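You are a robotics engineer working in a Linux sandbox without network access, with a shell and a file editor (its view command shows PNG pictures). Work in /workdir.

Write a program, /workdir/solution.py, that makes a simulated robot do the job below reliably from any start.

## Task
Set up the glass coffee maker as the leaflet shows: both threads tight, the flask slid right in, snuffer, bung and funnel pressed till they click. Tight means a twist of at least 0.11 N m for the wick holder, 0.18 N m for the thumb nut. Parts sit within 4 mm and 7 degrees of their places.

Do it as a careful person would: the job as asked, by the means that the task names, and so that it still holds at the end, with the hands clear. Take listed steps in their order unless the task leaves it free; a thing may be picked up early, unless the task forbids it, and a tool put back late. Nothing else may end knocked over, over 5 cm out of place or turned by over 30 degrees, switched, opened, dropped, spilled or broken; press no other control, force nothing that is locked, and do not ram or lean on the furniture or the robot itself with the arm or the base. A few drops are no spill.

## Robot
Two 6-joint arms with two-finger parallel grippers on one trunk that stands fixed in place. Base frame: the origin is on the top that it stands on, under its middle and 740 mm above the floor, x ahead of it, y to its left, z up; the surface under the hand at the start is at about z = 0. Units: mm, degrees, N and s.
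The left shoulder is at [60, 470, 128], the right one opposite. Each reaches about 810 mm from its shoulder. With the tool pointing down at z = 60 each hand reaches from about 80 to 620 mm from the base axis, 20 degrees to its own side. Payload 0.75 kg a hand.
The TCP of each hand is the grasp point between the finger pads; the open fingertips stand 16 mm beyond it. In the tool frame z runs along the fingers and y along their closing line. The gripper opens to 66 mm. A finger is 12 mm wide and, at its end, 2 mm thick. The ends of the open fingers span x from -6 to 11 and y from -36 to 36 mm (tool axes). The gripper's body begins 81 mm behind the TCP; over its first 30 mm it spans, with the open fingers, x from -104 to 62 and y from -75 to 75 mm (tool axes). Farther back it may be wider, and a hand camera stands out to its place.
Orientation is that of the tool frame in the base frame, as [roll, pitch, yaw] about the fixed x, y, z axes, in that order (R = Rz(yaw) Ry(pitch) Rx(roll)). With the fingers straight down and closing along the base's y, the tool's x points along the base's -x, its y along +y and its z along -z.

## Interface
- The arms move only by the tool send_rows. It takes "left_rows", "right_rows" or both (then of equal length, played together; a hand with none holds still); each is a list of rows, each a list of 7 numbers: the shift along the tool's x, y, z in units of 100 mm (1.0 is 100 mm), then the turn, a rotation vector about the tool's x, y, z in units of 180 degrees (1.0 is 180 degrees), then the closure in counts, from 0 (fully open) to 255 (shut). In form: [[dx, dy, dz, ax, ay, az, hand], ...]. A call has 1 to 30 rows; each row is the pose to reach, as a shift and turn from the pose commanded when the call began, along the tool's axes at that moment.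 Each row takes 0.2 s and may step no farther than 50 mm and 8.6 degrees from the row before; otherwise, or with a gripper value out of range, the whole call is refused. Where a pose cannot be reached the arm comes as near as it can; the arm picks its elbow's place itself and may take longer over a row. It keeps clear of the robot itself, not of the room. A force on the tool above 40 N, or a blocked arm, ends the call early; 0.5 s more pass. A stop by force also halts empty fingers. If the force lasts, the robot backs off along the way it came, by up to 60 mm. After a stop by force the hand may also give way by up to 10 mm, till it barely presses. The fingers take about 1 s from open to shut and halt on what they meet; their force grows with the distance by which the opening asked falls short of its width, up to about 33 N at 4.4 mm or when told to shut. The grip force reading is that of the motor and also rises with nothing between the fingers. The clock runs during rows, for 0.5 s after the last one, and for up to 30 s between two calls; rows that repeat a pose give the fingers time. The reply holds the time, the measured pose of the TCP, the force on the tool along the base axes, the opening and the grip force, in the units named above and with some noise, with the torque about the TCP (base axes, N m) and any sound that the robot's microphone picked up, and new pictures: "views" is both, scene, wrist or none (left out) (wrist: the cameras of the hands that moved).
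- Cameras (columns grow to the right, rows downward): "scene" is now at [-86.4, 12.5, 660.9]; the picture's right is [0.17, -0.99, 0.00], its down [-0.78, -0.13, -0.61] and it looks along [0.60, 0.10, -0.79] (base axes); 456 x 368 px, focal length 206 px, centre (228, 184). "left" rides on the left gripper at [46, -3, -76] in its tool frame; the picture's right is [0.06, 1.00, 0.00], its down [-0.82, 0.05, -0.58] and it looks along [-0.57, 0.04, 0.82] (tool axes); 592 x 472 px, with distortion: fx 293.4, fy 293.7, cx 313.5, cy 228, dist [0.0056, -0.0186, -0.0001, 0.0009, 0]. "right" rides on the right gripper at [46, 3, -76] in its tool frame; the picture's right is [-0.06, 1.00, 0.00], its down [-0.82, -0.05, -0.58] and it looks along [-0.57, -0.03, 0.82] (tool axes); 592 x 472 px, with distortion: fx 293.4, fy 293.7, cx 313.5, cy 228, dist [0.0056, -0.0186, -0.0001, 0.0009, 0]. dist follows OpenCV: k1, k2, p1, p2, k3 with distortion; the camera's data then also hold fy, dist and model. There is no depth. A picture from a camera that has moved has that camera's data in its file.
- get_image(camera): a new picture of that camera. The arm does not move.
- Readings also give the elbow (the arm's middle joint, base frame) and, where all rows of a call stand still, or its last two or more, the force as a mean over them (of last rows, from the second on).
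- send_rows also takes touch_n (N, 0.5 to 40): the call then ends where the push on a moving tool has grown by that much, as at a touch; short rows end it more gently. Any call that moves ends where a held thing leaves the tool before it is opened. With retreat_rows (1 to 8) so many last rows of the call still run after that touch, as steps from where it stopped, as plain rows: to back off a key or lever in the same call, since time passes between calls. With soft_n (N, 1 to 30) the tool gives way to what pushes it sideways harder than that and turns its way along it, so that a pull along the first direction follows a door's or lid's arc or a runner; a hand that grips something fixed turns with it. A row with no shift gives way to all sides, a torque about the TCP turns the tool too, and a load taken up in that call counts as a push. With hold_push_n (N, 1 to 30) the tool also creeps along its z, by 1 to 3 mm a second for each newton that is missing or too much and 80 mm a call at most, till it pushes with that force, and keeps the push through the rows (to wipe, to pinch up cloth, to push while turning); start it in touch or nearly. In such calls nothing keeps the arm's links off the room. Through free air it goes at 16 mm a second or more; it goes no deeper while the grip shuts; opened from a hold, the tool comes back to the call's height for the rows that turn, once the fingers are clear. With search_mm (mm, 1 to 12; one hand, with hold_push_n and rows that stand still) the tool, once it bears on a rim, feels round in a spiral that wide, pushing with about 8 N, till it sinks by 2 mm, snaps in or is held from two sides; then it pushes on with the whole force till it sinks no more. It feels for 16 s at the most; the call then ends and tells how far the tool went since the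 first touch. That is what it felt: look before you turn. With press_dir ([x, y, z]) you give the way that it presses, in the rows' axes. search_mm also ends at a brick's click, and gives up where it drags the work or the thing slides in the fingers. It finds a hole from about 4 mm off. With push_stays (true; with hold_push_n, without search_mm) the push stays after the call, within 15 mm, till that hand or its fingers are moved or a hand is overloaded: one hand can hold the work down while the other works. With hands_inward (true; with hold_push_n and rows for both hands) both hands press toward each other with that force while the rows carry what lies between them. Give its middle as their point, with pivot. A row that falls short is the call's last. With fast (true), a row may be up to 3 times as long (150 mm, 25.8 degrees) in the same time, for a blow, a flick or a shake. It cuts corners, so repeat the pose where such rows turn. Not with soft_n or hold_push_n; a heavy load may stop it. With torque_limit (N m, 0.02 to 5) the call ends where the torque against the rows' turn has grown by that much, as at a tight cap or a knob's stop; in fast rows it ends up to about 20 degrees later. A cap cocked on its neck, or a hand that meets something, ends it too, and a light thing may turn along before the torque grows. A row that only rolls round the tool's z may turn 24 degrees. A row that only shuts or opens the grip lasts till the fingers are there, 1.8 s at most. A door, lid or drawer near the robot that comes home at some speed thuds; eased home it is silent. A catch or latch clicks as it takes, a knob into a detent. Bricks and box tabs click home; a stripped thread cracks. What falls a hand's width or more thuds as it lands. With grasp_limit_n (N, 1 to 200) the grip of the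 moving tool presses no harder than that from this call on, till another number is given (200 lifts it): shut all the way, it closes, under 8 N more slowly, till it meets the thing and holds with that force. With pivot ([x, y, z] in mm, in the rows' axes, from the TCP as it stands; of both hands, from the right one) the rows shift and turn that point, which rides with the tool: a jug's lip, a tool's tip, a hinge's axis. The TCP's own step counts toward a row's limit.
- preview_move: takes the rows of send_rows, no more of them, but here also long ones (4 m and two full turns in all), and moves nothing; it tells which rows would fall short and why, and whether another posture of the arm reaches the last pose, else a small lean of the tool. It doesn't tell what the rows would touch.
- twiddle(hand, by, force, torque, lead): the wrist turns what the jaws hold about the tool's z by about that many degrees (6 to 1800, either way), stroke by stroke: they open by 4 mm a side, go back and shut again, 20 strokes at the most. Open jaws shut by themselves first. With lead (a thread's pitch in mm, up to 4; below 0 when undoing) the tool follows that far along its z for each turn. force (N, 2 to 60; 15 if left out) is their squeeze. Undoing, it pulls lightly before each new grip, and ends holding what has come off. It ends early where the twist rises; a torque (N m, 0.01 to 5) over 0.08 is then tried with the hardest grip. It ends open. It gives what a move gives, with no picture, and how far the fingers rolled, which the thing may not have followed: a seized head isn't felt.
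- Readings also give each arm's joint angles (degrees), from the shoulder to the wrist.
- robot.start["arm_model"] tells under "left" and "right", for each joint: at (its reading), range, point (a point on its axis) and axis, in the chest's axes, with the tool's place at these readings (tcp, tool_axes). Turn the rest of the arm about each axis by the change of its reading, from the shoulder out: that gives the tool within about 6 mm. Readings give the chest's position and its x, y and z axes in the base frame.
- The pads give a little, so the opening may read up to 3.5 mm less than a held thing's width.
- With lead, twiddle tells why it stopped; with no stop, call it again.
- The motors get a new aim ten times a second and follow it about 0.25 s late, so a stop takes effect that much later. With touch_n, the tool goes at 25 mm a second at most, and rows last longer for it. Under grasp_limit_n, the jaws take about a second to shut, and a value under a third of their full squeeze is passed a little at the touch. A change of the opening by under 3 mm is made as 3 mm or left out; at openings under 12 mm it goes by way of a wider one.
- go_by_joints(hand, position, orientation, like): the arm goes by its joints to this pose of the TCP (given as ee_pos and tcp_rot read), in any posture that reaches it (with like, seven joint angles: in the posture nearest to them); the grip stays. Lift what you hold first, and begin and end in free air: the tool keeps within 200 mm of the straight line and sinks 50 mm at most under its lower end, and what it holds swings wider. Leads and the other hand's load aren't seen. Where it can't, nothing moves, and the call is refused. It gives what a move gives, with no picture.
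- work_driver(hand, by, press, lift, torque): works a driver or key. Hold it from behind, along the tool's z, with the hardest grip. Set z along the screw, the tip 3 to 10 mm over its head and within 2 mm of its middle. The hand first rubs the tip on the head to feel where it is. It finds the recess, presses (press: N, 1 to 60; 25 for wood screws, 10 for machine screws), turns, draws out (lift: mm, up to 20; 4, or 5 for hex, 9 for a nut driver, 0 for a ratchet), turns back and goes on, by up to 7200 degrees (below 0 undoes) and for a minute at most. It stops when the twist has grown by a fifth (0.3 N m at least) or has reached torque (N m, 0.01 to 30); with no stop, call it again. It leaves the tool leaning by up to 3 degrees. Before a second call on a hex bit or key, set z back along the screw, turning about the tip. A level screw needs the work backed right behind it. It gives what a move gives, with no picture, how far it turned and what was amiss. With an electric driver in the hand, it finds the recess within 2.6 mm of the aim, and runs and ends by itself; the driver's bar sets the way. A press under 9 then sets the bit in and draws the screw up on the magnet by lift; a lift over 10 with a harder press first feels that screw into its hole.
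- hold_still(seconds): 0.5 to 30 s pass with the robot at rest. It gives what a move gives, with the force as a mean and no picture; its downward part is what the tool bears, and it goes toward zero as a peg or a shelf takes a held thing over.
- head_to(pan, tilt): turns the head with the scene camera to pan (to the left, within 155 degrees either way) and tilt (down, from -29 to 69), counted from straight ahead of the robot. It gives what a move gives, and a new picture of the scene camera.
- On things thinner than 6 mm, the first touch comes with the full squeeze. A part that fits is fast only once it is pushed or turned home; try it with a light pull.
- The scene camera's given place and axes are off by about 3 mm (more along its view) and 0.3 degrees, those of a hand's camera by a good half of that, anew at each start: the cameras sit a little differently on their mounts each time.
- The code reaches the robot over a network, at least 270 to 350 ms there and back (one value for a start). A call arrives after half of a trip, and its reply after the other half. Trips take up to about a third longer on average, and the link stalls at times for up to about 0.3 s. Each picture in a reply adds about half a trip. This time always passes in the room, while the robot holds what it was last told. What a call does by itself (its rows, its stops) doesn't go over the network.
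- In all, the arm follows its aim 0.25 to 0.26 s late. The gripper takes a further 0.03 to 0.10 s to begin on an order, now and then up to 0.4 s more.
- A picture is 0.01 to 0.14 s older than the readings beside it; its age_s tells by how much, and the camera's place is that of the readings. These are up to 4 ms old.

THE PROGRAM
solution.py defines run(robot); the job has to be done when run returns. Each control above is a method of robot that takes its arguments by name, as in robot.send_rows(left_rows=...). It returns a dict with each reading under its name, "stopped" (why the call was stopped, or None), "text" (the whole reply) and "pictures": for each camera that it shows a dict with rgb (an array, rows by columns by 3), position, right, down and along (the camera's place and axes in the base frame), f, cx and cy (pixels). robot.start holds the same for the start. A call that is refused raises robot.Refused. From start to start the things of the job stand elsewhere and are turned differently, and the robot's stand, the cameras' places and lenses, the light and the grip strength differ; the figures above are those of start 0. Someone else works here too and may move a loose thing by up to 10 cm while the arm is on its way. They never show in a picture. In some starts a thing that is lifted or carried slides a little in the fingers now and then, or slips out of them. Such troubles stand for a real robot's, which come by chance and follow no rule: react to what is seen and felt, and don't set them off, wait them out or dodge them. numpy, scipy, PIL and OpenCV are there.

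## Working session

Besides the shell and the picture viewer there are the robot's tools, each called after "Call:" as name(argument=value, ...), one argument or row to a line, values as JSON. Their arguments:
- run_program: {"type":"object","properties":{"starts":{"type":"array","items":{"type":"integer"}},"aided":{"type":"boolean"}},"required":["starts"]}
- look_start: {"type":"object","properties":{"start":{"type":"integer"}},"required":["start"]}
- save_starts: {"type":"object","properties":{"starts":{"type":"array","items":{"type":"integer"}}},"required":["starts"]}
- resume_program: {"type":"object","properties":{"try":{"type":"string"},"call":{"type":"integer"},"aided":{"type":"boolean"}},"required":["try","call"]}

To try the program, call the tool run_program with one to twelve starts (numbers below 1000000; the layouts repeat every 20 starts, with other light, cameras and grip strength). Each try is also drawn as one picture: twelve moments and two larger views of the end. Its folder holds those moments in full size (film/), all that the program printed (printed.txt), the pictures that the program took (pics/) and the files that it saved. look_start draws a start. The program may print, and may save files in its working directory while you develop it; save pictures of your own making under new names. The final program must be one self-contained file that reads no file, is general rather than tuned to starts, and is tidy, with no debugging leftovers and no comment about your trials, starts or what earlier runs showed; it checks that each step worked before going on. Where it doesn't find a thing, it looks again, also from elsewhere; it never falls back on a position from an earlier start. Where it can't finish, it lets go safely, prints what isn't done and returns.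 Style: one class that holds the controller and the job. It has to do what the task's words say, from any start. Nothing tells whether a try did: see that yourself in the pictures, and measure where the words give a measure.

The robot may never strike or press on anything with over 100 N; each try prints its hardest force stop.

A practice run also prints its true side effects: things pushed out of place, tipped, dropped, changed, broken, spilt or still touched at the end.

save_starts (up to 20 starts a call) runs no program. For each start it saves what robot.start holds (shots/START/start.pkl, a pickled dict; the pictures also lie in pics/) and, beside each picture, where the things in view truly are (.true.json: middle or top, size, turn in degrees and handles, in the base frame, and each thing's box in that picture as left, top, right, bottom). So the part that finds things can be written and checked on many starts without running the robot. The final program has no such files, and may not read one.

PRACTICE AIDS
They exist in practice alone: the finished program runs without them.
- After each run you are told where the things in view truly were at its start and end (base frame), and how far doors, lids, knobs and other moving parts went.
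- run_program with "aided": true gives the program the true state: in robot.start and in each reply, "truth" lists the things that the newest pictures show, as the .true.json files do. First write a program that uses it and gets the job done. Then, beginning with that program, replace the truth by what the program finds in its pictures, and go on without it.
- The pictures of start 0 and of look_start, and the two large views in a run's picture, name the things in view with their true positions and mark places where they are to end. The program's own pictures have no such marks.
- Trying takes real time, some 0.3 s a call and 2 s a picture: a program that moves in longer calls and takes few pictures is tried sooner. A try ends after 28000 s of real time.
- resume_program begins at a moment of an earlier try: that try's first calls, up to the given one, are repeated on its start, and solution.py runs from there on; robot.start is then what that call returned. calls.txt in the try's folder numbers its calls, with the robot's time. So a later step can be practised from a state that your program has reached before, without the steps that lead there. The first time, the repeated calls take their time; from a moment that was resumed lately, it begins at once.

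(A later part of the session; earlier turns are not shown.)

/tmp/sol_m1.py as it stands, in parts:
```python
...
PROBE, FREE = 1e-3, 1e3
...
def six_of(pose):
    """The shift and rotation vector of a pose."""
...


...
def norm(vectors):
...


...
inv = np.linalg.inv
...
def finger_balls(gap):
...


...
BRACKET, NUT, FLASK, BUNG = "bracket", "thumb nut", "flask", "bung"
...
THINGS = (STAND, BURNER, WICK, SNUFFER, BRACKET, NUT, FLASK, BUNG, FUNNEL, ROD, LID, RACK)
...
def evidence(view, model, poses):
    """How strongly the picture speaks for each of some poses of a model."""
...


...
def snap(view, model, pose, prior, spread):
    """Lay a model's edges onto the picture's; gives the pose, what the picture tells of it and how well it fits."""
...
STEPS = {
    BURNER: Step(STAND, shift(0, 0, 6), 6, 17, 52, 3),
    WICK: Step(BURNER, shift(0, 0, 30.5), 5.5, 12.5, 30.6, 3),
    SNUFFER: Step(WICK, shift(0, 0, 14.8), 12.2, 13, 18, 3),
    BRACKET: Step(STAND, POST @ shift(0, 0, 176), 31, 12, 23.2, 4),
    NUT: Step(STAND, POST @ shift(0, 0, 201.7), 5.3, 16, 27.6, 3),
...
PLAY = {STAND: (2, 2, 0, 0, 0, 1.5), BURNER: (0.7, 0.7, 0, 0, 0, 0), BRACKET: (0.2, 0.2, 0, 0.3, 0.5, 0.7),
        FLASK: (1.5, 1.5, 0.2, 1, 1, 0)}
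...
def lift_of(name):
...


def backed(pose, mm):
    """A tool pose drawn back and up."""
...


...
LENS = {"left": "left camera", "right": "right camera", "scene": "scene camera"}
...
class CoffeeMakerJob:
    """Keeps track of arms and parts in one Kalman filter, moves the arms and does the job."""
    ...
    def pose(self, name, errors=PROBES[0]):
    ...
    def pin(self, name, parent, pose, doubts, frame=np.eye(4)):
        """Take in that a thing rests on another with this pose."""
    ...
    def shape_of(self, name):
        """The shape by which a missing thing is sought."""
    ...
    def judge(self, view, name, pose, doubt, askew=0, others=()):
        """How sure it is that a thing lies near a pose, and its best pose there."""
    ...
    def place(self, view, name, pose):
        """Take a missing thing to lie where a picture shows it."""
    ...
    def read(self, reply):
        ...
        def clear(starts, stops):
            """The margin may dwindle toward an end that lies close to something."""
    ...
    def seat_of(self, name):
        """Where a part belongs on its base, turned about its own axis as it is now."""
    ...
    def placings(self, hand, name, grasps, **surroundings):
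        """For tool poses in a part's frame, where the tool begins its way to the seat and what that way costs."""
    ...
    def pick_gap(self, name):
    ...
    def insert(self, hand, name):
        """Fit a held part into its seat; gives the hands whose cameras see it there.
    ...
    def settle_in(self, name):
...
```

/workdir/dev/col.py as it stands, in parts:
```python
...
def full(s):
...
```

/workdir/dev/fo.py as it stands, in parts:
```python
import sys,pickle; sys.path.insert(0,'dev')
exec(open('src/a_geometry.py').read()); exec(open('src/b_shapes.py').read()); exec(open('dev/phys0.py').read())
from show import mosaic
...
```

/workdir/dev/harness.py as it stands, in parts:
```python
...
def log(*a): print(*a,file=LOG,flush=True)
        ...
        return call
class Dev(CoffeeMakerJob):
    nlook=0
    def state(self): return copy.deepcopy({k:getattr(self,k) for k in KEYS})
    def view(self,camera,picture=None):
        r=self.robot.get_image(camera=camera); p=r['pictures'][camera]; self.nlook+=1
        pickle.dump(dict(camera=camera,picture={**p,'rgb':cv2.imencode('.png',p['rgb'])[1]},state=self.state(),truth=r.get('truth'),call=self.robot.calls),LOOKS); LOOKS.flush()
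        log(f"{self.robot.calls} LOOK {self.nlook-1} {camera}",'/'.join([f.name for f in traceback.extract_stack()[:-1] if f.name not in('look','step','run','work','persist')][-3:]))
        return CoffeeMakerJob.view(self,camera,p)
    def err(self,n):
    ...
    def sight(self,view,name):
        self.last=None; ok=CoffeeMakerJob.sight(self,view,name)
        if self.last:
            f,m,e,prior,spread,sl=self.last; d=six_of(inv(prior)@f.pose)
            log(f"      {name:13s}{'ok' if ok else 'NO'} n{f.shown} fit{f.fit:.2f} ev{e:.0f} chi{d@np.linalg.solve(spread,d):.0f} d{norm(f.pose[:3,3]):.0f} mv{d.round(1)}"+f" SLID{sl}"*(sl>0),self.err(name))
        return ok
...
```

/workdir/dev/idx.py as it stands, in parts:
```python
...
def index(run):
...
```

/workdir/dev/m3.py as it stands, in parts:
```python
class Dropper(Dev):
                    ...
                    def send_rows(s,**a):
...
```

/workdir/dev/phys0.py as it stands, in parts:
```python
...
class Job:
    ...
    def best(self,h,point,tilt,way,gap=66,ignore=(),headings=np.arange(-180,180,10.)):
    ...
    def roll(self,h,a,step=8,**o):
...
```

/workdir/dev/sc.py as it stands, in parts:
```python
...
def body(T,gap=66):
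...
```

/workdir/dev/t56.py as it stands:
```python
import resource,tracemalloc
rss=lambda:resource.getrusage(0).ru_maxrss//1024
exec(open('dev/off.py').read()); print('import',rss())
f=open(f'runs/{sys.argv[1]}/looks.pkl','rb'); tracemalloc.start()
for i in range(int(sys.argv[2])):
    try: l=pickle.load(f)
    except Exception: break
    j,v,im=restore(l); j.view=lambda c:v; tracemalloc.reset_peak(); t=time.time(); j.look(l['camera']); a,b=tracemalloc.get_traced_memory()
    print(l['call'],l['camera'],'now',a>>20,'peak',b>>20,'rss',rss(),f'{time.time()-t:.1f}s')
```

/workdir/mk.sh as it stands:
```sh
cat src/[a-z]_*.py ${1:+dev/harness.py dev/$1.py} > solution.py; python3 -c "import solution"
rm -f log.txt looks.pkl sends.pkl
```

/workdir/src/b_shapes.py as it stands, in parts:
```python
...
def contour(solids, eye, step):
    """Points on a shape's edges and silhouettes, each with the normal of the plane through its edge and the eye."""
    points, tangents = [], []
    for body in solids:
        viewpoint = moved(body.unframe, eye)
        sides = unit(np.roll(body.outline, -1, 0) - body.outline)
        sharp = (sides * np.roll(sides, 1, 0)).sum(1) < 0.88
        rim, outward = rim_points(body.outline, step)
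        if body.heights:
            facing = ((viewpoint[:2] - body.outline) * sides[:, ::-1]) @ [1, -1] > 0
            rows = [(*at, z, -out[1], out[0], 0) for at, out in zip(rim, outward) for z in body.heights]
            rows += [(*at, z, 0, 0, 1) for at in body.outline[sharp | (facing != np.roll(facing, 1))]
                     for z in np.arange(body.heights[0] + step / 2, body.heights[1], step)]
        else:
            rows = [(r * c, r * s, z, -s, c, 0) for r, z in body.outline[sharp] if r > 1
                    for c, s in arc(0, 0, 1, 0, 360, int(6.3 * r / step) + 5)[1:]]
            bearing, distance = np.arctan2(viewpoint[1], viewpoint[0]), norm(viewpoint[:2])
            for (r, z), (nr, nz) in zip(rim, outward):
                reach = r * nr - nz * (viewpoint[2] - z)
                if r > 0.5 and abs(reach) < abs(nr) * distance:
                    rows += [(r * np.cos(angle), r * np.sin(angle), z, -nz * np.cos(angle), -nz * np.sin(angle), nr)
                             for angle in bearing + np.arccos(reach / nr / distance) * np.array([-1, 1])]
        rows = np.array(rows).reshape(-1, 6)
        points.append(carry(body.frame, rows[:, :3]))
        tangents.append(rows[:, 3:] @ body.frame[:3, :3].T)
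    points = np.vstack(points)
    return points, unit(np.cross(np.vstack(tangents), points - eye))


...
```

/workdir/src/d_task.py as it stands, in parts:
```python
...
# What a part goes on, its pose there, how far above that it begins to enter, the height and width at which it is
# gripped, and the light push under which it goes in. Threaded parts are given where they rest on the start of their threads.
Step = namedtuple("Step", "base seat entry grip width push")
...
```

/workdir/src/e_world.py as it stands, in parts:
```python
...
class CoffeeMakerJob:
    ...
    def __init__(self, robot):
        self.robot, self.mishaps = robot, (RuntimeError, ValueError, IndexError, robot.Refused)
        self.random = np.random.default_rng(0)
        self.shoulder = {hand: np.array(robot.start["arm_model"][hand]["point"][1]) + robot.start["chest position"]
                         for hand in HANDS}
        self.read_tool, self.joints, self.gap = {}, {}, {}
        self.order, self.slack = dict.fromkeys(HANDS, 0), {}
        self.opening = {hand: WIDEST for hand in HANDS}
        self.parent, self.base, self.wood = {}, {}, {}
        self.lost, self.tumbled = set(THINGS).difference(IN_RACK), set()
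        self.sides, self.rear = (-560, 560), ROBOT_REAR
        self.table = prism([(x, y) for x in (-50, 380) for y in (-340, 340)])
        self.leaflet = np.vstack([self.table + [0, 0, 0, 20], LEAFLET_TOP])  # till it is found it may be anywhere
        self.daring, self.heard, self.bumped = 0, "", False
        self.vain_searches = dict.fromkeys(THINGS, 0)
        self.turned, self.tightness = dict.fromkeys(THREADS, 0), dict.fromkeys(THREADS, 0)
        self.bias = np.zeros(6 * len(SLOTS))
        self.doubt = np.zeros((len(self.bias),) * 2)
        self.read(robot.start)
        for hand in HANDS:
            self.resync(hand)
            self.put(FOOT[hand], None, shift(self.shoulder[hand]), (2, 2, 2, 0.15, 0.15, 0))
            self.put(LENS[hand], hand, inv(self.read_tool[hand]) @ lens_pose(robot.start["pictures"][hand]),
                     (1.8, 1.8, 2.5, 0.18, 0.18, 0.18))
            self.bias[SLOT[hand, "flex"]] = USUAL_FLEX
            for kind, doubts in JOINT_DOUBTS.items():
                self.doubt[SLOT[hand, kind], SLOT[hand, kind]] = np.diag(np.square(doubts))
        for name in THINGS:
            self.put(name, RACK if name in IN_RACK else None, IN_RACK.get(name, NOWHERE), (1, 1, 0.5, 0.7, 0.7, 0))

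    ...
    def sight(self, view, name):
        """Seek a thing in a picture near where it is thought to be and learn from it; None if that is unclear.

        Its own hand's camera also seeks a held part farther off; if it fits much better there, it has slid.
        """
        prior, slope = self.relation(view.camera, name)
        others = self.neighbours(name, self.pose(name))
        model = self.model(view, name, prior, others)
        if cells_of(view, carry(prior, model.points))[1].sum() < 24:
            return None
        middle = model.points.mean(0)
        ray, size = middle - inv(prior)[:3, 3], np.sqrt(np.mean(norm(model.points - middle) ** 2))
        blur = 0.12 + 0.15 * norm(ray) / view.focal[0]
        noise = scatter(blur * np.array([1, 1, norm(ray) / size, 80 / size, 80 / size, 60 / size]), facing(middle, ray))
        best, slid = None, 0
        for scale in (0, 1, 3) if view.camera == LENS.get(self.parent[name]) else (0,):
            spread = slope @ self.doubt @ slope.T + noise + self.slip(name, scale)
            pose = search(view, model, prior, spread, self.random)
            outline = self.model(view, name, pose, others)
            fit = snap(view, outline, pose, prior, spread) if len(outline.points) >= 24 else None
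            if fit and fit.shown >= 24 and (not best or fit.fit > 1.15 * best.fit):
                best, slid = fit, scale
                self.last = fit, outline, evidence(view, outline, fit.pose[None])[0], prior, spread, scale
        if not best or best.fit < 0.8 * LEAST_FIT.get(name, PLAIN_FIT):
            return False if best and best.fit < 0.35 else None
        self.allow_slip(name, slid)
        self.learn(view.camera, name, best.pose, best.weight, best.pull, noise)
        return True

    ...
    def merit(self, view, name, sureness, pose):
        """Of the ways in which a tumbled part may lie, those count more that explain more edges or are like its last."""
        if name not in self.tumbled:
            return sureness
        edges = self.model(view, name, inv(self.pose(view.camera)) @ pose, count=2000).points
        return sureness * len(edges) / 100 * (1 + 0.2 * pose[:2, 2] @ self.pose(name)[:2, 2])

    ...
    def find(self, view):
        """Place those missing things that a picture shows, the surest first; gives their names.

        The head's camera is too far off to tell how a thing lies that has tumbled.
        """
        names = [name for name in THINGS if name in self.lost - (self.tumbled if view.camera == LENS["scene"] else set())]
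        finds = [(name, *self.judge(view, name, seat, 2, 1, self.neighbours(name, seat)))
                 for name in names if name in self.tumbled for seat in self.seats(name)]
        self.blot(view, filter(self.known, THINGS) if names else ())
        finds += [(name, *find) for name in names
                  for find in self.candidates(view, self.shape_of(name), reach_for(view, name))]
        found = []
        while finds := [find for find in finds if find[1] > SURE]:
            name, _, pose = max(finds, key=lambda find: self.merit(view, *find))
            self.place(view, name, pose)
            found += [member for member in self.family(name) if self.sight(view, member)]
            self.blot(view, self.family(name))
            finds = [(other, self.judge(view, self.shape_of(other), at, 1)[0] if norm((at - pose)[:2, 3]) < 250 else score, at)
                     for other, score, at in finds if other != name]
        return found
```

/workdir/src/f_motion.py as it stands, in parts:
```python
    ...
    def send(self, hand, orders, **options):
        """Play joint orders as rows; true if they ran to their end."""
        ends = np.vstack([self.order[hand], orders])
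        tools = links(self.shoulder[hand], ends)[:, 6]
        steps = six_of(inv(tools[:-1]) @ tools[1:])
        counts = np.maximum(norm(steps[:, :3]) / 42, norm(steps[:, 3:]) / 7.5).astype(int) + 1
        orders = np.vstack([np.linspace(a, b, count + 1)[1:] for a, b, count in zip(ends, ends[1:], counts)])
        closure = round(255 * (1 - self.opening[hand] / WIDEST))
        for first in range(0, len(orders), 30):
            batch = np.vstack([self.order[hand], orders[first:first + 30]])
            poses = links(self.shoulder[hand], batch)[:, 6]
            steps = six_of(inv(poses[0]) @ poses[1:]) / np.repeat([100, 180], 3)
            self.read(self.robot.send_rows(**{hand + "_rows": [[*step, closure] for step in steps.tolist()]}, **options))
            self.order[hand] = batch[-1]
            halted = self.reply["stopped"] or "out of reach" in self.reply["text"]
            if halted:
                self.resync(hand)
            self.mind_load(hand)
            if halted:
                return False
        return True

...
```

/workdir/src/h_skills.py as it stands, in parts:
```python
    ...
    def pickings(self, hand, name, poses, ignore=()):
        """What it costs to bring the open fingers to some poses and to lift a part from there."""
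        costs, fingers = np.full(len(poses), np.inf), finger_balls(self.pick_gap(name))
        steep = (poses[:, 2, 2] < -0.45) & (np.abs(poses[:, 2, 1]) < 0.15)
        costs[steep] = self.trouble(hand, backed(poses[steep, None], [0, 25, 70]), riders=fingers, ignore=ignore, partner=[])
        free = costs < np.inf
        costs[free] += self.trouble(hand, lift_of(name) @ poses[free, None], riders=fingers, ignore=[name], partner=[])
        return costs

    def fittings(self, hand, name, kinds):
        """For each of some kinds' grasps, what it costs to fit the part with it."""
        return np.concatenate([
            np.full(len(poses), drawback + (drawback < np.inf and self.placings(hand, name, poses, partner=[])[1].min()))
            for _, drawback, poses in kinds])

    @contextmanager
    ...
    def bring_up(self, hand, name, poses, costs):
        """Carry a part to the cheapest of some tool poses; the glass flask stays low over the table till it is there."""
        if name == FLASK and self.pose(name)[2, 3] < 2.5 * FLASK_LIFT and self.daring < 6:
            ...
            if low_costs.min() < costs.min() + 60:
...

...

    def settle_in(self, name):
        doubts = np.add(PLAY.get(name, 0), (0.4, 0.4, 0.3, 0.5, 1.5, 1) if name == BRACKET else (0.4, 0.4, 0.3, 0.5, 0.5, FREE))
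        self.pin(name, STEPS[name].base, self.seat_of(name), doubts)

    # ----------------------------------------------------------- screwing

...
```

```bash
cd /workdir; python3 - <<'E'
import sys; sys.path.insert(0,'dev'); from ed import sub
sub('d_task','''# gripped, and the light push under which it goes in. Threaded parts are given where they rest on the start of their threads.''',
'''# gripped, and the light push under which it goes in. Threaded parts are given as resting on the start of the thread.''')
sub('e_world','''"""Of the ways in which a tumbled part may lie, those count more that explain more edges or are like its last."""''',
'''"""Of the ways that a tumbled part may lie, those count more that explain more edges or are like its last."""''')
sub('e_world','''        names = [name for name in THINGS if name in self.lost - (self.tumbled if view.camera == LENS["scene"] else set())]
''','''        sought = self.lost - self.tumbled if view.camera == LENS["scene"] else self.lost
        names = [name for name in THINGS if name in sought]
''')
sub('e_world','''            finds = [(other, self.judge(view, self.shape_of(other), at, 1)[0] if norm((at - pose)[:2, 3]) < 250 else score, at)
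                     for other, score, at in finds if other != name]
''','''            finds = [(other, self.judge(view, self.shape_of(other), at, 1)[0], at) if norm((at - pose)[:2, 3]) < 250
                     else (other, sureness, at) for other, sureness, at in finds if other != name]
''')
sub('e_world','''                self.last = fit, outline, evidence(view, outline, fit.pose[None])[0], prior, spread, scale
''','')
sub('e_world','''        self.robot, self.mishaps = robot, (RuntimeError, ValueError, IndexError, robot.Refused)''',
'''        self.robot, self.mishaps = robot, (RuntimeError, ValueError, IndexError, cv2.error, robot.Refused)''')
sub('f_motion','''            self.read(self.robot.send_rows(**{hand + "_rows": [[*step, closure] for step in steps.tolist()]}, **options))
''','''            rows = [[*step, closure] for step in steps.tolist()]
            self.read(self.robot.send_rows(**{hand + "_rows": rows}, **options))
''')
sub('h_skills','''        costs, fingers = np.full(len(poses), np.inf), finger_balls(self.pick_gap(name))
''','''        costs, alone = np.full(len(poses), np.inf), dict(riders=finger_balls(self.pick_gap(name)), partner=[])
''')
sub('h_skills','''backed(poses[steep, None], [0, 25, 70]), riders=fingers, ignore=ignore, partner=[])''','''backed(poses[steep, None], [0, 25, 70]), ignore=ignore, **alone)''')
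sub('h_skills','''lift_of(name) @ poses[free, None], riders=fingers, ignore=[name], partner=[])''','''lift_of(name) @ poses[free, None], ignore=[name], **alone)''')
sub('h_skills','''        return np.concatenate([
            np.full(len(poses), drawback + (drawback < np.inf and self.placings(hand, name, poses, partner=[])[1].min()))
            for _, drawback, poses in kinds])
''','''        costs = [drawback + self.placings(hand, name, poses, partner=[])[1].min() if drawback < np.inf else np.inf
                 for _, drawback, poses in kinds]
        return np.repeat(costs, [len(kind.poses) for kind in kinds])
''')
sub('h_skills','''"""Carry a part to the cheapest of some tool poses; the glass flask stays low over the table till it is there."""''',
'''"""Carry a part to the cheapest of some tool poses; the glass flask is carried low over the table."""''')
sub('h_skills','''    def settle_in(self, name):
        doubts = np.add(PLAY.get(name, 0), (0.4, 0.4, 0.3, 0.5, 1.5, 1) if name == BRACKET else (0.4, 0.4, 0.3, 0.5, 0.5, FREE))
        self.pin(name, STEPS[name].base, self.seat_of(name), doubts)
''','''    def settle_in(self, name):
        """Take in that a part sits in its place."""
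        doubts = (0.4, 0.4, 0.3, 0.5, 1.5, 1) if name == BRACKET else (0.4, 0.4, 0.3, 0.5, 0.5, FREE)
        self.pin(name, STEPS[name].base, self.seat_of(name), np.add(PLAY.get(name, 0), doubts))
''')
sub('b_shapes','''            facing = ((viewpoint[:2] - body.outline) * sides[:, ::-1]) @ [1, -1] > 0''','''            front = ((viewpoint[:2] - body.outline) * sides[:, ::-1]) @ [1, -1] > 0''')
sub('b_shapes','''sharp | (facing != np.roll(facing, 1))''','''sharp | (front != np.roll(front, 1))''')
h=open('dev/harness.py').read()
old=h[h.index("        self.last=None; ok="):h.index("            log(f\"      {name:13s}")]
new='''        FITS.clear(); ok=CoffeeMakerJob.sight(self,view,name); best=None
        for i,c in enumerate(FITS):
            if c[0].shown>=24 and (not best or c[0].fit>1.15*best[0].fit): best=(*c,i)
        if best:
            f,m,prior,spread,sl=best; e=evidence(view,m,f.pose[None])[0]; d=six_of(inv(prior)@f.pose)
'''
h=h.replace(old,new).replace("class Dev(","FITS=[]; _snap=snap\ndef snap(view,model,pose,prior,spread):\n    f=_snap(view,model,pose,prior,spread); FITS.append((f,model,prior,spread)); del FITS[:-3]; return f\nclass Dev(")
open('dev/harness.py','w').write(h)
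E
awk 'length>120{print FILENAME":"FNR": "length": "$0}' src/*.py; sh mk.sh m1; python3 dev/t56.py 056_start102 9 | tail -3; python3 - <<'E'
import ast,re
src=''.join(open(f).read() for f in sorted(__import__('glob').glob('/workdir/src/[a-z]_*.py')))
t=ast.parse(src)
names=[n.name for n in ast.walk(t) if isinstance(n,ast.FunctionDef)]+[x.id for n in t.body if isinstance(n,ast.Assign) for tg in n.targets for x in ast.walk(tg) if isinstance(x,ast.Name)]
print('unused',[n for n in names if len(re.findall(r'\b'+n+r'\b',src))<2])
print('nodoc',[n.name for n in ast.walk(t) if isinstance(n,ast.FunctionDef) and not ast.get_docstring(n) and n.end_lineno-n.lineno>4])
E
```

```text
14 scene now 9 peak 19 rss 218 2.3s
16 right now 18 peak 29 rss 218 1.8s
18 right now 17 peak 28 rss 218 0.5s
unused ['__init__']
nodoc ['__init__', 'pose', 'read', 'in_sight']
```

```bash
cd /workdir; sh mk.sh; cp solution.py old/final1.py; cp -r src old/src_final1; tail -32 solution.py; grep -c "" solution.py; grep -n "open(\|pickle\|truth" solution.py
```

```text
            try:
                if self.bumped:
                    self.take_stock()
                action(subject)
                return True
            except self.mishaps as mishap:
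                print(f"{action.__name__} ({subject}): {mishap}")
                loose = action in (self.install, self.bring_near) and self.parent[subject] not in HANDS
                if loose and (subject in self.tumbled or daring >= 6):
                    self.lost.add(subject)
            finally:
                with suppress(*self.mishaps):
                    self.withdraw()
        return False

    def work(self):
        """Go through the leaflet's steps in their order, as far as they succeed."""
        steps = [(self.survey, "scene"), (self.calibrate, STAND)]
        steps += [(self.seek, name) for name in (RACK, FLASK, *STEPS)]
        for name in STEPS:
            steps += [(self.bring_near, later) for later in (NUT, BUNG, LID) if name == BRACKET]
            steps += [(self.install, name)] + [(self.screw, name)] * (name in THREADS)
            steps += [(self.push_in, FLASK)] * (name in (FLASK, BUNG, FUNNEL, ROD, LID))
        while steps and self.persist(*steps[0]):
            del steps[0]
        steps += [(self.retire, hand) for hand in HANDS if not self.persist(self.retire, hand)]
        undone = dict.fromkeys(f"{action.__name__} ({subject})" for action, subject in steps)
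        print("Not done: " + ", ".join(undone) if undone else "The coffee maker is set up.")


def run(robot):
    CoffeeMakerJob(robot).work()
2114
```

Call:
run_program(
  starts=[200,201,202,203,204,205,206,207,208,209,210,211],
)

```text
start 200: the program ran to its end; ended at 3218 s after 1615 calls; force stops 0; side effects: none; picture: runs/059_start200/film.png
truly, at the start (base frame, mm): coffee maker stand middle [453.0, 55.0, 104.0], turned 81.0 degrees; spirit burner middle [502.0, -85.0, 18.0], turned 71.0 degrees; flask bracket middle [481.0, -243.0, 10.0], turned 75.0 degrees; coffee flask middle [527.0, 266.0, 63.0], turned 58.0 degrees; filter rod middle [383.0, 361.0, 75.0], turned 69.0 degrees; funnel lid middle [590.0, 402.0, 17.0], turned 74.0 degrees; wick holder middle [579.0, -5.0, 14.0], turned 120.0 degrees; snuffer cap middle [588.0, -216.0, 9.0], turned 84.0 degrees; thumb nut middle [452.0, -352.0, 12.0], turned 68.0 degrees; rubber bung middle [569.0, 78.0, 12.0], turned 67.0 degrees; glass funnel middle [355.0, 286.0, 127.0], turned 69.0 degrees; leaflet middle [174.0, -92.0, 133.0], turned 93.0 degrees; funnel holder middle [362.0, 315.0, 65.0], turned 69.0 degrees
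truly, at the end (base frame, mm): coffee maker stand middle [453.0, 51.0, 104.0], turned 77.0 degrees; spirit burner middle [456.0, 66.0, 24.0], turned -17.0 degrees; flask bracket middle [451.0, 40.0, 186.0], turned 76.0 degrees; coffee flask middle [457.0, 65.0, 139.0], turned 55.0 degrees; filter rod middle [456.0, 66.0, 249.0], turned 104.0 degrees; funnel lid middle [457.0, 65.0, 328.0], turned 92.0 degrees; wick holder middle [456.0, 66.0, 46.0], turned 81.0 degrees; snuffer cap middle [456.0, 66.0, 56.0], turned 153.0 degrees; thumb nut middle [440.0, -4.0, 207.0], turned 32.0 degrees; rubber bung middle [457.0, 65.0, 201.0], turned 73.0 degrees; glass funnel middle [457.0, 65.0, 209.0], turned 74.0 degrees; funnel holder middle [363.0, 315.0, 65.0], turned 70.0 degrees
install (snuffer): the snuffer is not where it was
install (funnel): the funnel does not come into line
install (funnel): the funnel is not where it was
install (funnel): no clear way for the left arm
install (funnel): no clear way for the left arm
The coffee maker is set up.

start 201: the program ran to its end; ended at 1609 s after 735 calls; force stops 0; side effects: none; picture: runs/059_start201/film.png
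truly, at the start (base frame, mm): coffee maker stand middle [221.0, -12.0, 104.0], turned 94.0 degrees; spirit burner middle [297.0, -221.0, 18.0], turned 106.0 degrees; flask bracket middle [101.0, -177.0, 10.0], turned 104.0 degrees; coffee flask middle [233.0, 204.0, 63.0], turned 69.0 degrees; filter rod middle [100.0, 288.0, 75.0], turned 57.0 degrees; funnel lid middle [243.0, 323.0, 17.0], turned 119.0 degrees; wick holder middle [354.0, 8.0, 14.0], turned 67.0 degrees; snuffer cap middle [257.0, -321.0, 9.0], turned 61.0 degrees; thumb nut middle [168.0, -379.0, 12.0], turned 70.0 degrees; rubber bung middle [351.0, 95.0, 12.0], turned 110.0 degrees; glass funnel middle [56.0, 221.0, 127.0], turned 57.0 degrees; funnel holder middle [70.0, 248.0, 65.0], turned 57.0 degrees
truly, at the end (base frame, mm): coffee maker stand middle [223.0, -13.0, 104.0], turned 92.0 degrees; spirit burner middle [222.0, 2.0, 24.0], turned -151.0 degrees; flask bracket middle [223.0, -24.0, 186.0], turned 92.0 degrees; coffee flask middle [223.0, 1.0, 139.0], turned -50.0 degrees; filter rod middle [223.0, 1.0, 249.0], turned 143.0 degrees; funnel lid middle [223.0, 1.0, 328.0], turned 179.0 degrees; thumb nut middle [225.0, -70.0, 207.0], turned -77.0 degrees; rubber bung middle [223.0, 1.0, 201.0], turned 113.0 degrees; glass funnel middle [223.0, 1.0, 209.0], turned 163.0 degrees
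The coffee maker is set up.

start 202: the program ran to its end; ended at 1680 s after 793 calls; force stops 0; side effects: none; picture: runs/059_start202/film.png
truly, at the start (base frame, mm): coffee maker stand middle [163.0, -26.0, 104.0], turned 71.0 degrees; spirit burner middle [317.0, -198.0, 18.0], turned 99.0 degrees; flask bracket middle [112.0, -303.0, 10.0], turned 91.0 degrees; coffee flask middle [317.0, 217.0, 63.0], turned 73.0 degrees; filter rod middle [150.0, 244.0, 75.0], turned 61.0 degrees; funnel lid middle [323.0, 324.0, 17.0], turned 84.0 degrees; wick holder middle [244.0, -193.0, 14.0], turned 100.0 degrees; snuffer cap middle [251.0, -255.0, 9.0], turned 113.0 degrees; thumb nut middle [290.0, -336.0, 12.0], turned 70.0 degrees; rubber bung middle [328.0, 118.0, 12.0], turned 89.0 degrees; glass funnel middle [111.0, 174.0, 127.0], turned 61.0 degrees; funnel holder middle [122.0, 202.0, 65.0], turned 61.0 degrees
truly, at the end (base frame, mm): coffee maker stand middle [163.0, -26.0, 104.0], turned 71.0 degrees; spirit burner middle [168.0, -13.0, 24.0], turned -1.0 degrees; flask bracket middle [161.0, -38.0, 186.0], turned 68.0 degrees; coffee flask middle [171.0, -14.0, 139.0], turned 81.0 degrees; filter rod middle [170.0, -13.0, 249.0], turned 104.0 degrees; funnel lid middle [170.0, -15.0, 328.0], turned 131.0 degrees; wick holder middle [168.0, -13.0, 46.0], turned 51.0 degrees; snuffer cap middle [168.0, -13.0, 56.0], turned 103.0 degrees; thumb nut middle [144.0, -80.0, 207.0], turned 164.0 degrees; rubber bung middle [171.0, -14.0, 201.0], turned 64.0 degrees; glass funnel middle [171.0, -14.0, 209.0], turned 126.0 degrees
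The coffee maker is set up.

start 203: the program ran to its end; ended at 1631 s after 801 calls; force stops 0; side effects: none; picture: runs/059_start203/film.png
truly, at the start (base frame, mm): coffee maker stand middle [216.0, -45.0, 104.0], turned 115.0 degrees; spirit burner middle [346.0, -193.0, 18.0], turned 116.0 degrees; flask bracket middle [227.0, -281.0, 10.0], turned 87.0 degrees; coffee flask middle [287.0, 195.0, 63.0], turned 103.0 degrees; filter rod middle [69.0, 225.0, 75.0], turned 109.0 degrees; funnel lid middle [219.0, 372.0, 17.0], turned 122.0 degrees; wick holder middle [356.0, -92.0, 14.0], turned 65.0 degrees; snuffer cap middle [292.0, -339.0, 9.0], turned 91.0 degrees; thumb nut middle [304.0, -394.0, 12.0], turned 92.0 degrees; rubber bung middle [348.0, 106.0, 12.0], turned 98.0 degrees; glass funnel middle [96.0, 150.0, 127.0], turned 109.0 degrees
truly, at the end (base frame, mm): coffee maker stand middle [131.0, -88.0, 104.0], turned 106.0 degrees; spirit burner middle [127.0, -73.0, 24.0], turned 61.0 degrees; flask bracket middle [135.0, -98.0, 186.0], turned 106.0 degrees; coffee flask middle [128.0, -74.0, 139.0], turned -12.0 degrees; filter rod middle [127.0, -75.0, 249.0], turned 177.0 degrees; funnel lid middle [127.0, -75.0, 328.0], turned -33.0 degrees; wick holder middle [127.0, -73.0, 46.0], turned 20.0 degrees; thumb nut middle [148.0, -142.0, 207.0], turned -155.0 degrees; rubber bung middle [128.0, -74.0, 201.0], turned 122.0 degrees; glass funnel middle [128.0, -74.0, 209.0], turned 56.0 degrees
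The coffee maker is set up.

start 204: the program ran to its end; ended at 2048 s after 1020 calls; force stops 0; side effects: none; picture: runs/059_start204/film.png
truly, at the start (base frame, mm): coffee maker stand middle [412.0, 68.0, 104.0], turned 62.0 degrees; spirit burner middle [567.0, -149.0, 18.0], turned 89.0 degrees; flask bracket middle [436.0, -238.0, 10.0], turned 120.0 degrees; coffee flask middle [514.0, 257.0, 63.0], turned 84.0 degrees; filter rod middle [343.0, 386.0, 75.0], turned 125.0 degrees; funnel lid middle [530.0, 401.0, 17.0], turned 78.0 degrees; wick holder middle [582.0, -57.0, 14.0], turned 112.0 degrees; snuffer cap middle [577.0, -209.0, 9.0], turned 105.0 degrees; thumb nut middle [442.0, -370.0, 12.0], turned 84.0 degrees; rubber bung middle [586.0, 172.0, 12.0], turned 92.0 degrees; glass funnel middle [389.0, 320.0, 127.0], turned 125.0 degrees; leaflet middle [194.0, 19.0, 133.0], turned 87.0 degrees; vinegar cruet middle [250.0, 1005.0, 59.0], turned 90.0 degrees; funnel holder middle [369.0, 342.0, 65.0], turned 125.0 degrees
truly, at the end (base frame, mm): coffee maker stand middle [411.0, 67.0, 104.0], turned 61.0 degrees; spirit burner middle [419.0, 81.0, 24.0], turned 82.0 degrees; flask bracket middle [405.0, 57.0, 186.0], turned 61.0 degrees; coffee flask middle [418.0, 80.0, 139.0], turned 96.0 degrees; filter rod middle [419.0, 79.0, 249.0], turned 149.0 degrees; funnel lid middle [418.0, 79.0, 328.0], turned 110.0 degrees; wick holder middle [419.0, 81.0, 46.0], turned 56.0 degrees; thumb nut middle [383.0, 17.0, 207.0], turned 146.0 degrees; rubber bung middle [418.0, 80.0, 201.0], turned 22.0 degrees; glass funnel middle [418.0, 80.0, 209.0], turned 74.0 degrees; funnel holder middle [369.0, 342.0, 65.0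], turned 125.0 degrees
install (burner): the burner is not where it was
The coffee maker is set up.

start 205: the program ran to its end; ended at 1647 s after 775 calls; force stops 0; side effects: none; picture: runs/059_start205/film.png
truly, at the start (base frame, mm): coffee maker stand middle [191.0, 31.0, 104.0], turned 77.0 degrees; spirit burner middle [157.0, -135.0, 18.0], turned 64.0 degrees; flask bracket middle [159.0, -255.0, 10.0], turned 65.0 degrees; coffee flask middle [337.0, 207.0, 63.0], turned 99.0 degrees; filter rod middle [172.0, 324.0, 75.0], turned 56.0 degrees; funnel lid middle [336.0, 353.0, 17.0], turned 65.0 degrees; wick holder middle [325.0, -195.0, 14.0], turned 65.0 degrees; snuffer cap middle [363.0, -261.0, 9.0], turned 90.0 degrees; thumb nut middle [235.0, -413.0, 12.0], turned 70.0 degrees; rubber bung middle [308.0, 14.0, 12.0], turned 84.0 degrees; glass funnel middle [127.0, 258.0, 127.0], turned 56.0 degrees; funnel holder middle [141.0, 285.0, 65.0], turned 56.0 degrees
truly, at the end (base frame, mm): coffee maker stand middle [185.0, 31.0, 104.0], turned 74.0 degrees; spirit burner middle [190.0, 46.0, 24.0], turned 169.0 degrees; flask bracket middle [182.0, 21.0, 186.0], turned 74.0 degrees; coffee flask middle [189.0, 45.0, 139.0], turned 52.0 degrees; filter rod middle [189.0, 46.0, 249.0], turned 92.0 degrees; funnel lid middle [189.0, 46.0, 328.0], turned -84.0 degrees; snuffer cap middle [190.0, 46.0, 56.0], turned 174.0 degrees; thumb nut middle [170.0, -23.0, 207.0], turned 133.0 degrees; rubber bung middle [189.0, 45.0, 201.0], turned 131.0 degrees; glass funnel middle [189.0, 46.0, 209.0], turned 128.0 degrees
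The coffee maker is set up.

start 206: the program ran to its end; ended at 1643 s after 774 calls; force stops 0; side effects: none; picture: runs/059_start206/film.png
truly, at the start (base frame, mm): coffee maker stand middle [156.0, -68.0, 104.0], turned 127.0 degrees; spirit burner middle [260.0, -230.0, 18.0], turned 84.0 degrees; flask bracket middle [167.0, -256.0, 10.0], turned 82.0 degrees; coffee flask middle [197.0, 163.0, 63.0], turned 64.0 degrees; filter rod middle [5.0, 223.0, 75.0], turned 109.0 degrees; funnel lid middle [214.0, 284.0, 17.0], turned 59.0 degrees; wick holder middle [300.0, -105.0, 14.0], turned 100.0 degrees; snuffer cap middle [239.0, -339.0, 9.0], turned 102.0 degrees; thumb nut middle [274.0, -389.0, 12.0], turned 60.0 degrees; rubber bung middle [317.0, -17.0, 12.0], turned 81.0 degrees; glass funnel middle [32.0, 148.0, 127.0], turned 109.0 degrees
truly, at the end (base frame, mm): coffee maker stand middle [157.0, -68.0, 104.0], turned 128.0 degrees; spirit burner middle [148.0, -56.0, 24.0], turned 169.0 degrees; flask bracket middle [164.0, -77.0, 186.0], turned 127.0 degrees; coffee flask middle [149.0, -56.0, 139.0], turned 92.0 degrees; filter rod middle [150.0, -56.0, 249.0], turned -136.0 degrees; funnel lid middle [149.0, -57.0, 328.0], turned -61.0 degrees; thumb nut middle [192.0, -113.0, 207.0], turned 5.0 degrees; rubber bung middle [149.0, -56.0, 201.0], turned 155.0 degrees; glass funnel middle [149.0, -56.0, 209.0], turned -174.0 degrees
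The coffee maker is set up.

start 207: the program ran to its end; ended at 2076 s after 989 calls; force stops 0; side effects: none; picture: runs/059_start207/film.png
truly, at the start (base frame, mm): coffee maker stand middle [148.0, 30.0, 104.0], turned 95.0 degrees; spirit burner middle [302.0, -220.0, 18.0], turned 62.0 degrees; flask bracket middle [96.0, -297.0, 10.0], turned 108.0 degrees; coffee flask middle [292.0, 222.0, 63.0], turned 105.0 degrees; filter rod middle [103.0, 282.0, 75.0], turned 120.0 degrees; funnel lid middle [291.0, 359.0, 17.0], turned 95.0 degrees; wick holder middle [372.0, 19.0, 14.0], turned 65.0 degrees; snuffer cap middle [387.0, -232.0, 9.0], turned 76.0 degrees; thumb nut middle [307.0, -339.0, 12.0], turned 99.0 degrees; rubber bung middle [308.0, 27.0, 12.0], turned 69.0 degrees; glass funnel middle [142.0, 212.0, 127.0], turned 120.0 degrees; funnel holder middle [124.0, 236.0, 65.0], turned 120.0 degrees
truly, at the end (base frame, mm): coffee maker stand middle [146.0, 30.0, 104.0], turned 91.0 degrees; spirit burner middle [146.0, 45.0, 24.0], turned 137.0 degrees; flask bracket middle [147.0, 19.0, 186.0], turned 90.0 degrees; coffee flask middle [147.0, 44.0, 139.0], turned -125.0 degrees; filter rod middle [146.0, 43.0, 249.0], turned -174.0 degrees; funnel lid middle [147.0, 45.0, 328.0], turned -55.0 degrees; wick holder middle [146.0, 45.0, 46.0], turned 10.0 degrees; thumb nut middle [147.0, -27.0, 207.0], turned -174.0 degrees; rubber bung middle [147.0, 44.0, 201.0], turned -73.0 degrees; glass funnel middle [147.0, 44.0, 209.0], turned -155.0 degrees
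The coffee maker is set up.

start 208: the program ran to its end; ended at 1632 s after 774 calls; force stops 0; side effects: none; picture: runs/059_start208/film.png
truly, at the start (base frame, mm): coffee maker stand middle [161.0, -62.0, 104.0], turned 97.0 degrees; spirit burner middle [297.0, -263.0, 18.0], turned 88.0 degrees; flask bracket middle [82.0, -257.0, 10.0], turned 119.0 degrees; coffee flask middle [177.0, 122.0, 63.0], turned 79.0 degrees; filter rod middle [63.0, 293.0, 75.0], turned 90.0 degrees; funnel lid middle [268.0, 313.0, 17.0], turned 114.0 degrees; wick holder middle [230.0, -251.0, 14.0], turned 93.0 degrees; snuffer cap middle [186.0, -210.0, 9.0], turned 109.0 degrees; thumb nut middle [329.0, -404.0, 12.0], turned 73.0 degrees; rubber bung middle [290.0, 71.0, 12.0], turned 97.0 degrees; glass funnel middle [63.0, 213.0, 127.0], turned 90.0 degrees
truly, at the end (base frame, mm): coffee maker stand middle [161.0, -62.0, 104.0], turned 97.0 degrees; spirit burner middle [159.0, -46.0, 24.0], turned 71.0 degrees; flask bracket middle [163.0, -73.0, 186.0], turned 96.0 degrees; coffee flask middle [159.0, -48.0, 139.0], turned 97.0 degrees; filter rod middle [159.0, -48.0, 249.0], turned 2.0 degrees; funnel lid middle [160.0, -48.0, 328.0], turned 152.0 degrees; thumb nut middle [168.0, -119.0, 207.0], turned -118.0 degrees; rubber bung middle [159.0, -48.0, 201.0], turned 86.0 degrees; glass funnel middle [159.0, -48.0, 209.0], turned -158.0 degrees
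The coffee maker is set up.

start 209: the program ran to its end; ended at 1701 s after 780 calls; force stops 0; side effects: none; picture: runs/059_start209/film.png
truly, at the start (base frame, mm): coffee maker stand middle [201.0, -10.0, 104.0], turned 83.0 degrees; spirit burner middle [309.0, -216.0, 18.0], turned 76.0 degrees; flask bracket middle [193.0, -228.0, 10.0], turned 71.0 degrees; coffee flask middle [231.0, 193.0, 63.0], turned 110.0 degrees; filter rod middle [34.0, 308.0, 75.0], turned 109.0 degrees; funnel lid middle [360.0, 212.0, 17.0], turned 86.0 degrees; wick holder middle [346.0, -16.0, 14.0], turned 82.0 degrees; snuffer cap middle [369.0, -272.0, 9.0], turned 96.0 degrees; thumb nut middle [175.0, -351.0, 12.0], turned 92.0 degrees; rubber bung middle [341.0, 62.0, 12.0], turned 70.0 degrees; glass funnel middle [60.0, 233.0, 127.0], turned 109.0 degrees; funnel holder middle [46.0, 260.0, 65.0], turned 109.0 degrees
truly, at the end (base frame, mm): coffee maker stand middle [201.0, -10.0, 104.0], turned 83.0 degrees; spirit burner middle [203.0, 5.0, 24.0], turned 13.0 degrees; flask bracket middle [200.0, -21.0, 186.0], turned 82.0 degrees; coffee flask middle [204.0, 4.0, 139.0], turned 131.0 degrees; filter rod middle [205.0, 3.0, 249.0], turned -151.0 degrees; funnel lid middle [204.0, 3.0, 328.0], turned -12.0 degrees; wick holder middle [203.0, 5.0, 46.0], turned -97.0 degrees; thumb nut middle [194.0, -67.0, 207.0], turned 153.0 degrees; rubber bung middle [204.0, 4.0, 201.0], turned 96.0 degrees; glass funnel middle [204.0, 4.0, 209.0], turned -146.0 degrees
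The coffee maker is set up.

start 210: the program ran to its end; ended at 2156 s after 1135 calls; force stops 0; side effects: none; picture: runs/059_start210/film.png
truly, at the start (base frame, mm): coffee maker stand middle [422.0, 31.0, 104.0], turned 109.0 degrees; spirit burner middle [575.0, -164.0, 18.0], turned 100.0 degrees; flask bracket middle [359.0, -173.0, 10.0], turned 100.0 degrees; coffee flask middle [534.0, 243.0, 63.0], turned 93.0 degrees; filter rod middle [394.0, 312.0, 75.0], turned 112.0 degrees; funnel lid middle [479.0, 431.0, 17.0], turned 93.0 degrees; wick holder middle [603.0, 41.0, 14.0], turned 86.0 degrees; snuffer cap middle [590.0, -272.0, 9.0], turned 119.0 degrees; thumb nut middle [496.0, -313.0, 12.0], turned 55.0 degrees; rubber bung middle [575.0, 129.0, 12.0], turned 112.0 degrees; glass funnel middle [424.0, 237.0, 127.0], turned 112.0 degrees; leaflet middle [198.0, 154.0, 133.0], turned 92.0 degrees; vinegar cruet middle [250.0, 1005.0, 59.0], turned 90.0 degrees
truly, at the end (base frame, mm): coffee maker stand middle [421.0, 28.0, 104.0], turned 105.0 degrees; spirit burner middle [418.0, 42.0, 24.0], turned -77.0 degrees; flask bracket middle [425.0, 17.0, 186.0], turned 104.0 degrees; coffee flask middle [419.0, 42.0, 139.0], turned -170.0 degrees; filter rod middle [419.0, 41.0, 249.0], turned 134.0 degrees; funnel lid middle [419.0, 41.0, 328.0], turned 118.0 degrees; wick holder middle [418.0, 42.0, 46.0], turned -60.0 degrees; thumb nut middle [437.0, -27.0, 207.0], turned -11.0 degrees; rubber bung middle [419.0, 42.0, 201.0], turned 116.0 degrees; glass funnel middle [419.0, 42.0, 209.0], turned 46.0 degrees; funnel holder middle [410.0, 269.0, 65.0], turned 113.0 degrees
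install (burner): no clear way for the right arm
install (burner): no clear way for the right arm
install (wick holder): no clear way for the right arm
install (filter rod): the filter rod is not where it was
The coffee maker is set up.

start 211: the program ran to its end; ended at 1562 s after 746 calls; force stops 0; side effects: none; picture: runs/059_start211/film.png
truly, at the start (base frame, mm): coffee maker stand middle [150.0, -14.0, 104.0], turned 68.0 degrees; spirit burner middle [344.0, -192.0, 18.0], turned 89.0 degrees; flask bracket middle [228.0, -227.0, 10.0], turned 90.0 degrees; coffee flask middle [237.0, 208.0, 63.0], turned 114.0 degrees; filter rod middle [21.0, 271.0, 75.0], turned 122.0 degrees; funnel lid middle [177.0, 331.0, 17.0], turned 96.0 degrees; wick holder middle [347.0, -103.0, 14.0], turned 100.0 degrees; snuffer cap middle [366.0, -291.0, 9.0], turned 75.0 degrees; thumb nut middle [363.0, -340.0, 12.0], turned 57.0 degrees; rubber bung middle [331.0, 33.0, 12.0], turned 104.0 degrees; glass funnel middle [64.0, 203.0, 127.0], turned 122.0 degrees; funnel holder middle [45.0, 227.0, 65.0], turned 122.0 degrees
truly, at the end (base frame, mm): coffee maker stand middle [149.0, -14.0, 104.0], turned 67.0 degrees; spirit burner middle [155.0, 1.0, 24.0], turned -31.0 degrees; flask bracket middle [145.0, -25.0, 186.0], turned 66.0 degrees; coffee flask middle [156.0, -2.0, 139.0], turned 119.0 degrees; filter rod middle [155.0, -1.0, 249.0], turned -130.0 degrees; funnel lid middle [156.0, -2.0, 328.0], turned -177.0 degrees; wick holder middle [155.0, 1.0, 46.0], turned 179.0 degrees; thumb nut middle [127.0, -67.0, 207.0], turned 31.0 degrees; rubber bung middle [156.0, -2.0, 201.0], turned 61.0 degrees; glass funnel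 middle [156.0, -2.0, 209.0], turned -137.0 degrees
The coffee maker is set up.
```

```bash
cd /workdir; cmp solution.py old/final1.py && echo same; ls runs/059_start201 | head -20; ls runs/059_start201/pics | head -5; ls runs/059_start201/pics | wc -l; ls runs/059_start201/film; sed -n '1,4p;440,446p' runs/059_start201/calls.txt | cut -c1-400; cat runs/059_start201/printed.txt; df -h . | tail -1
```

```text
same
calls.txt
film
film.png
pics
printed.txt
solution.py
000_left.json
000_left.png
000_right.json
000_right.png
000_scene.json
290
00_0s.png
01_47s.png
02_98s.png
03_154s.png
04_248s.png
05_388s.png
06_546s.png
07_719s.png
08_887s.png
09_1096s.png
10_1356s.png
11_1609s.png
1 1.2 s head_to
2 6.4 s send_rows
3 11.1 s send_rows
4 11.5 s get_image
440 1017.8 s get_image
441 1020.8 s send_rows
442 1022.1 s send_rows
443 1023.7 s send_rows
444 1025.5 s send_rows
445 1028.4 s send_rows
446 1029.9 s send_rows
The coffee maker is set up.
/dev/vda        252G   18G   65G  22% /
```

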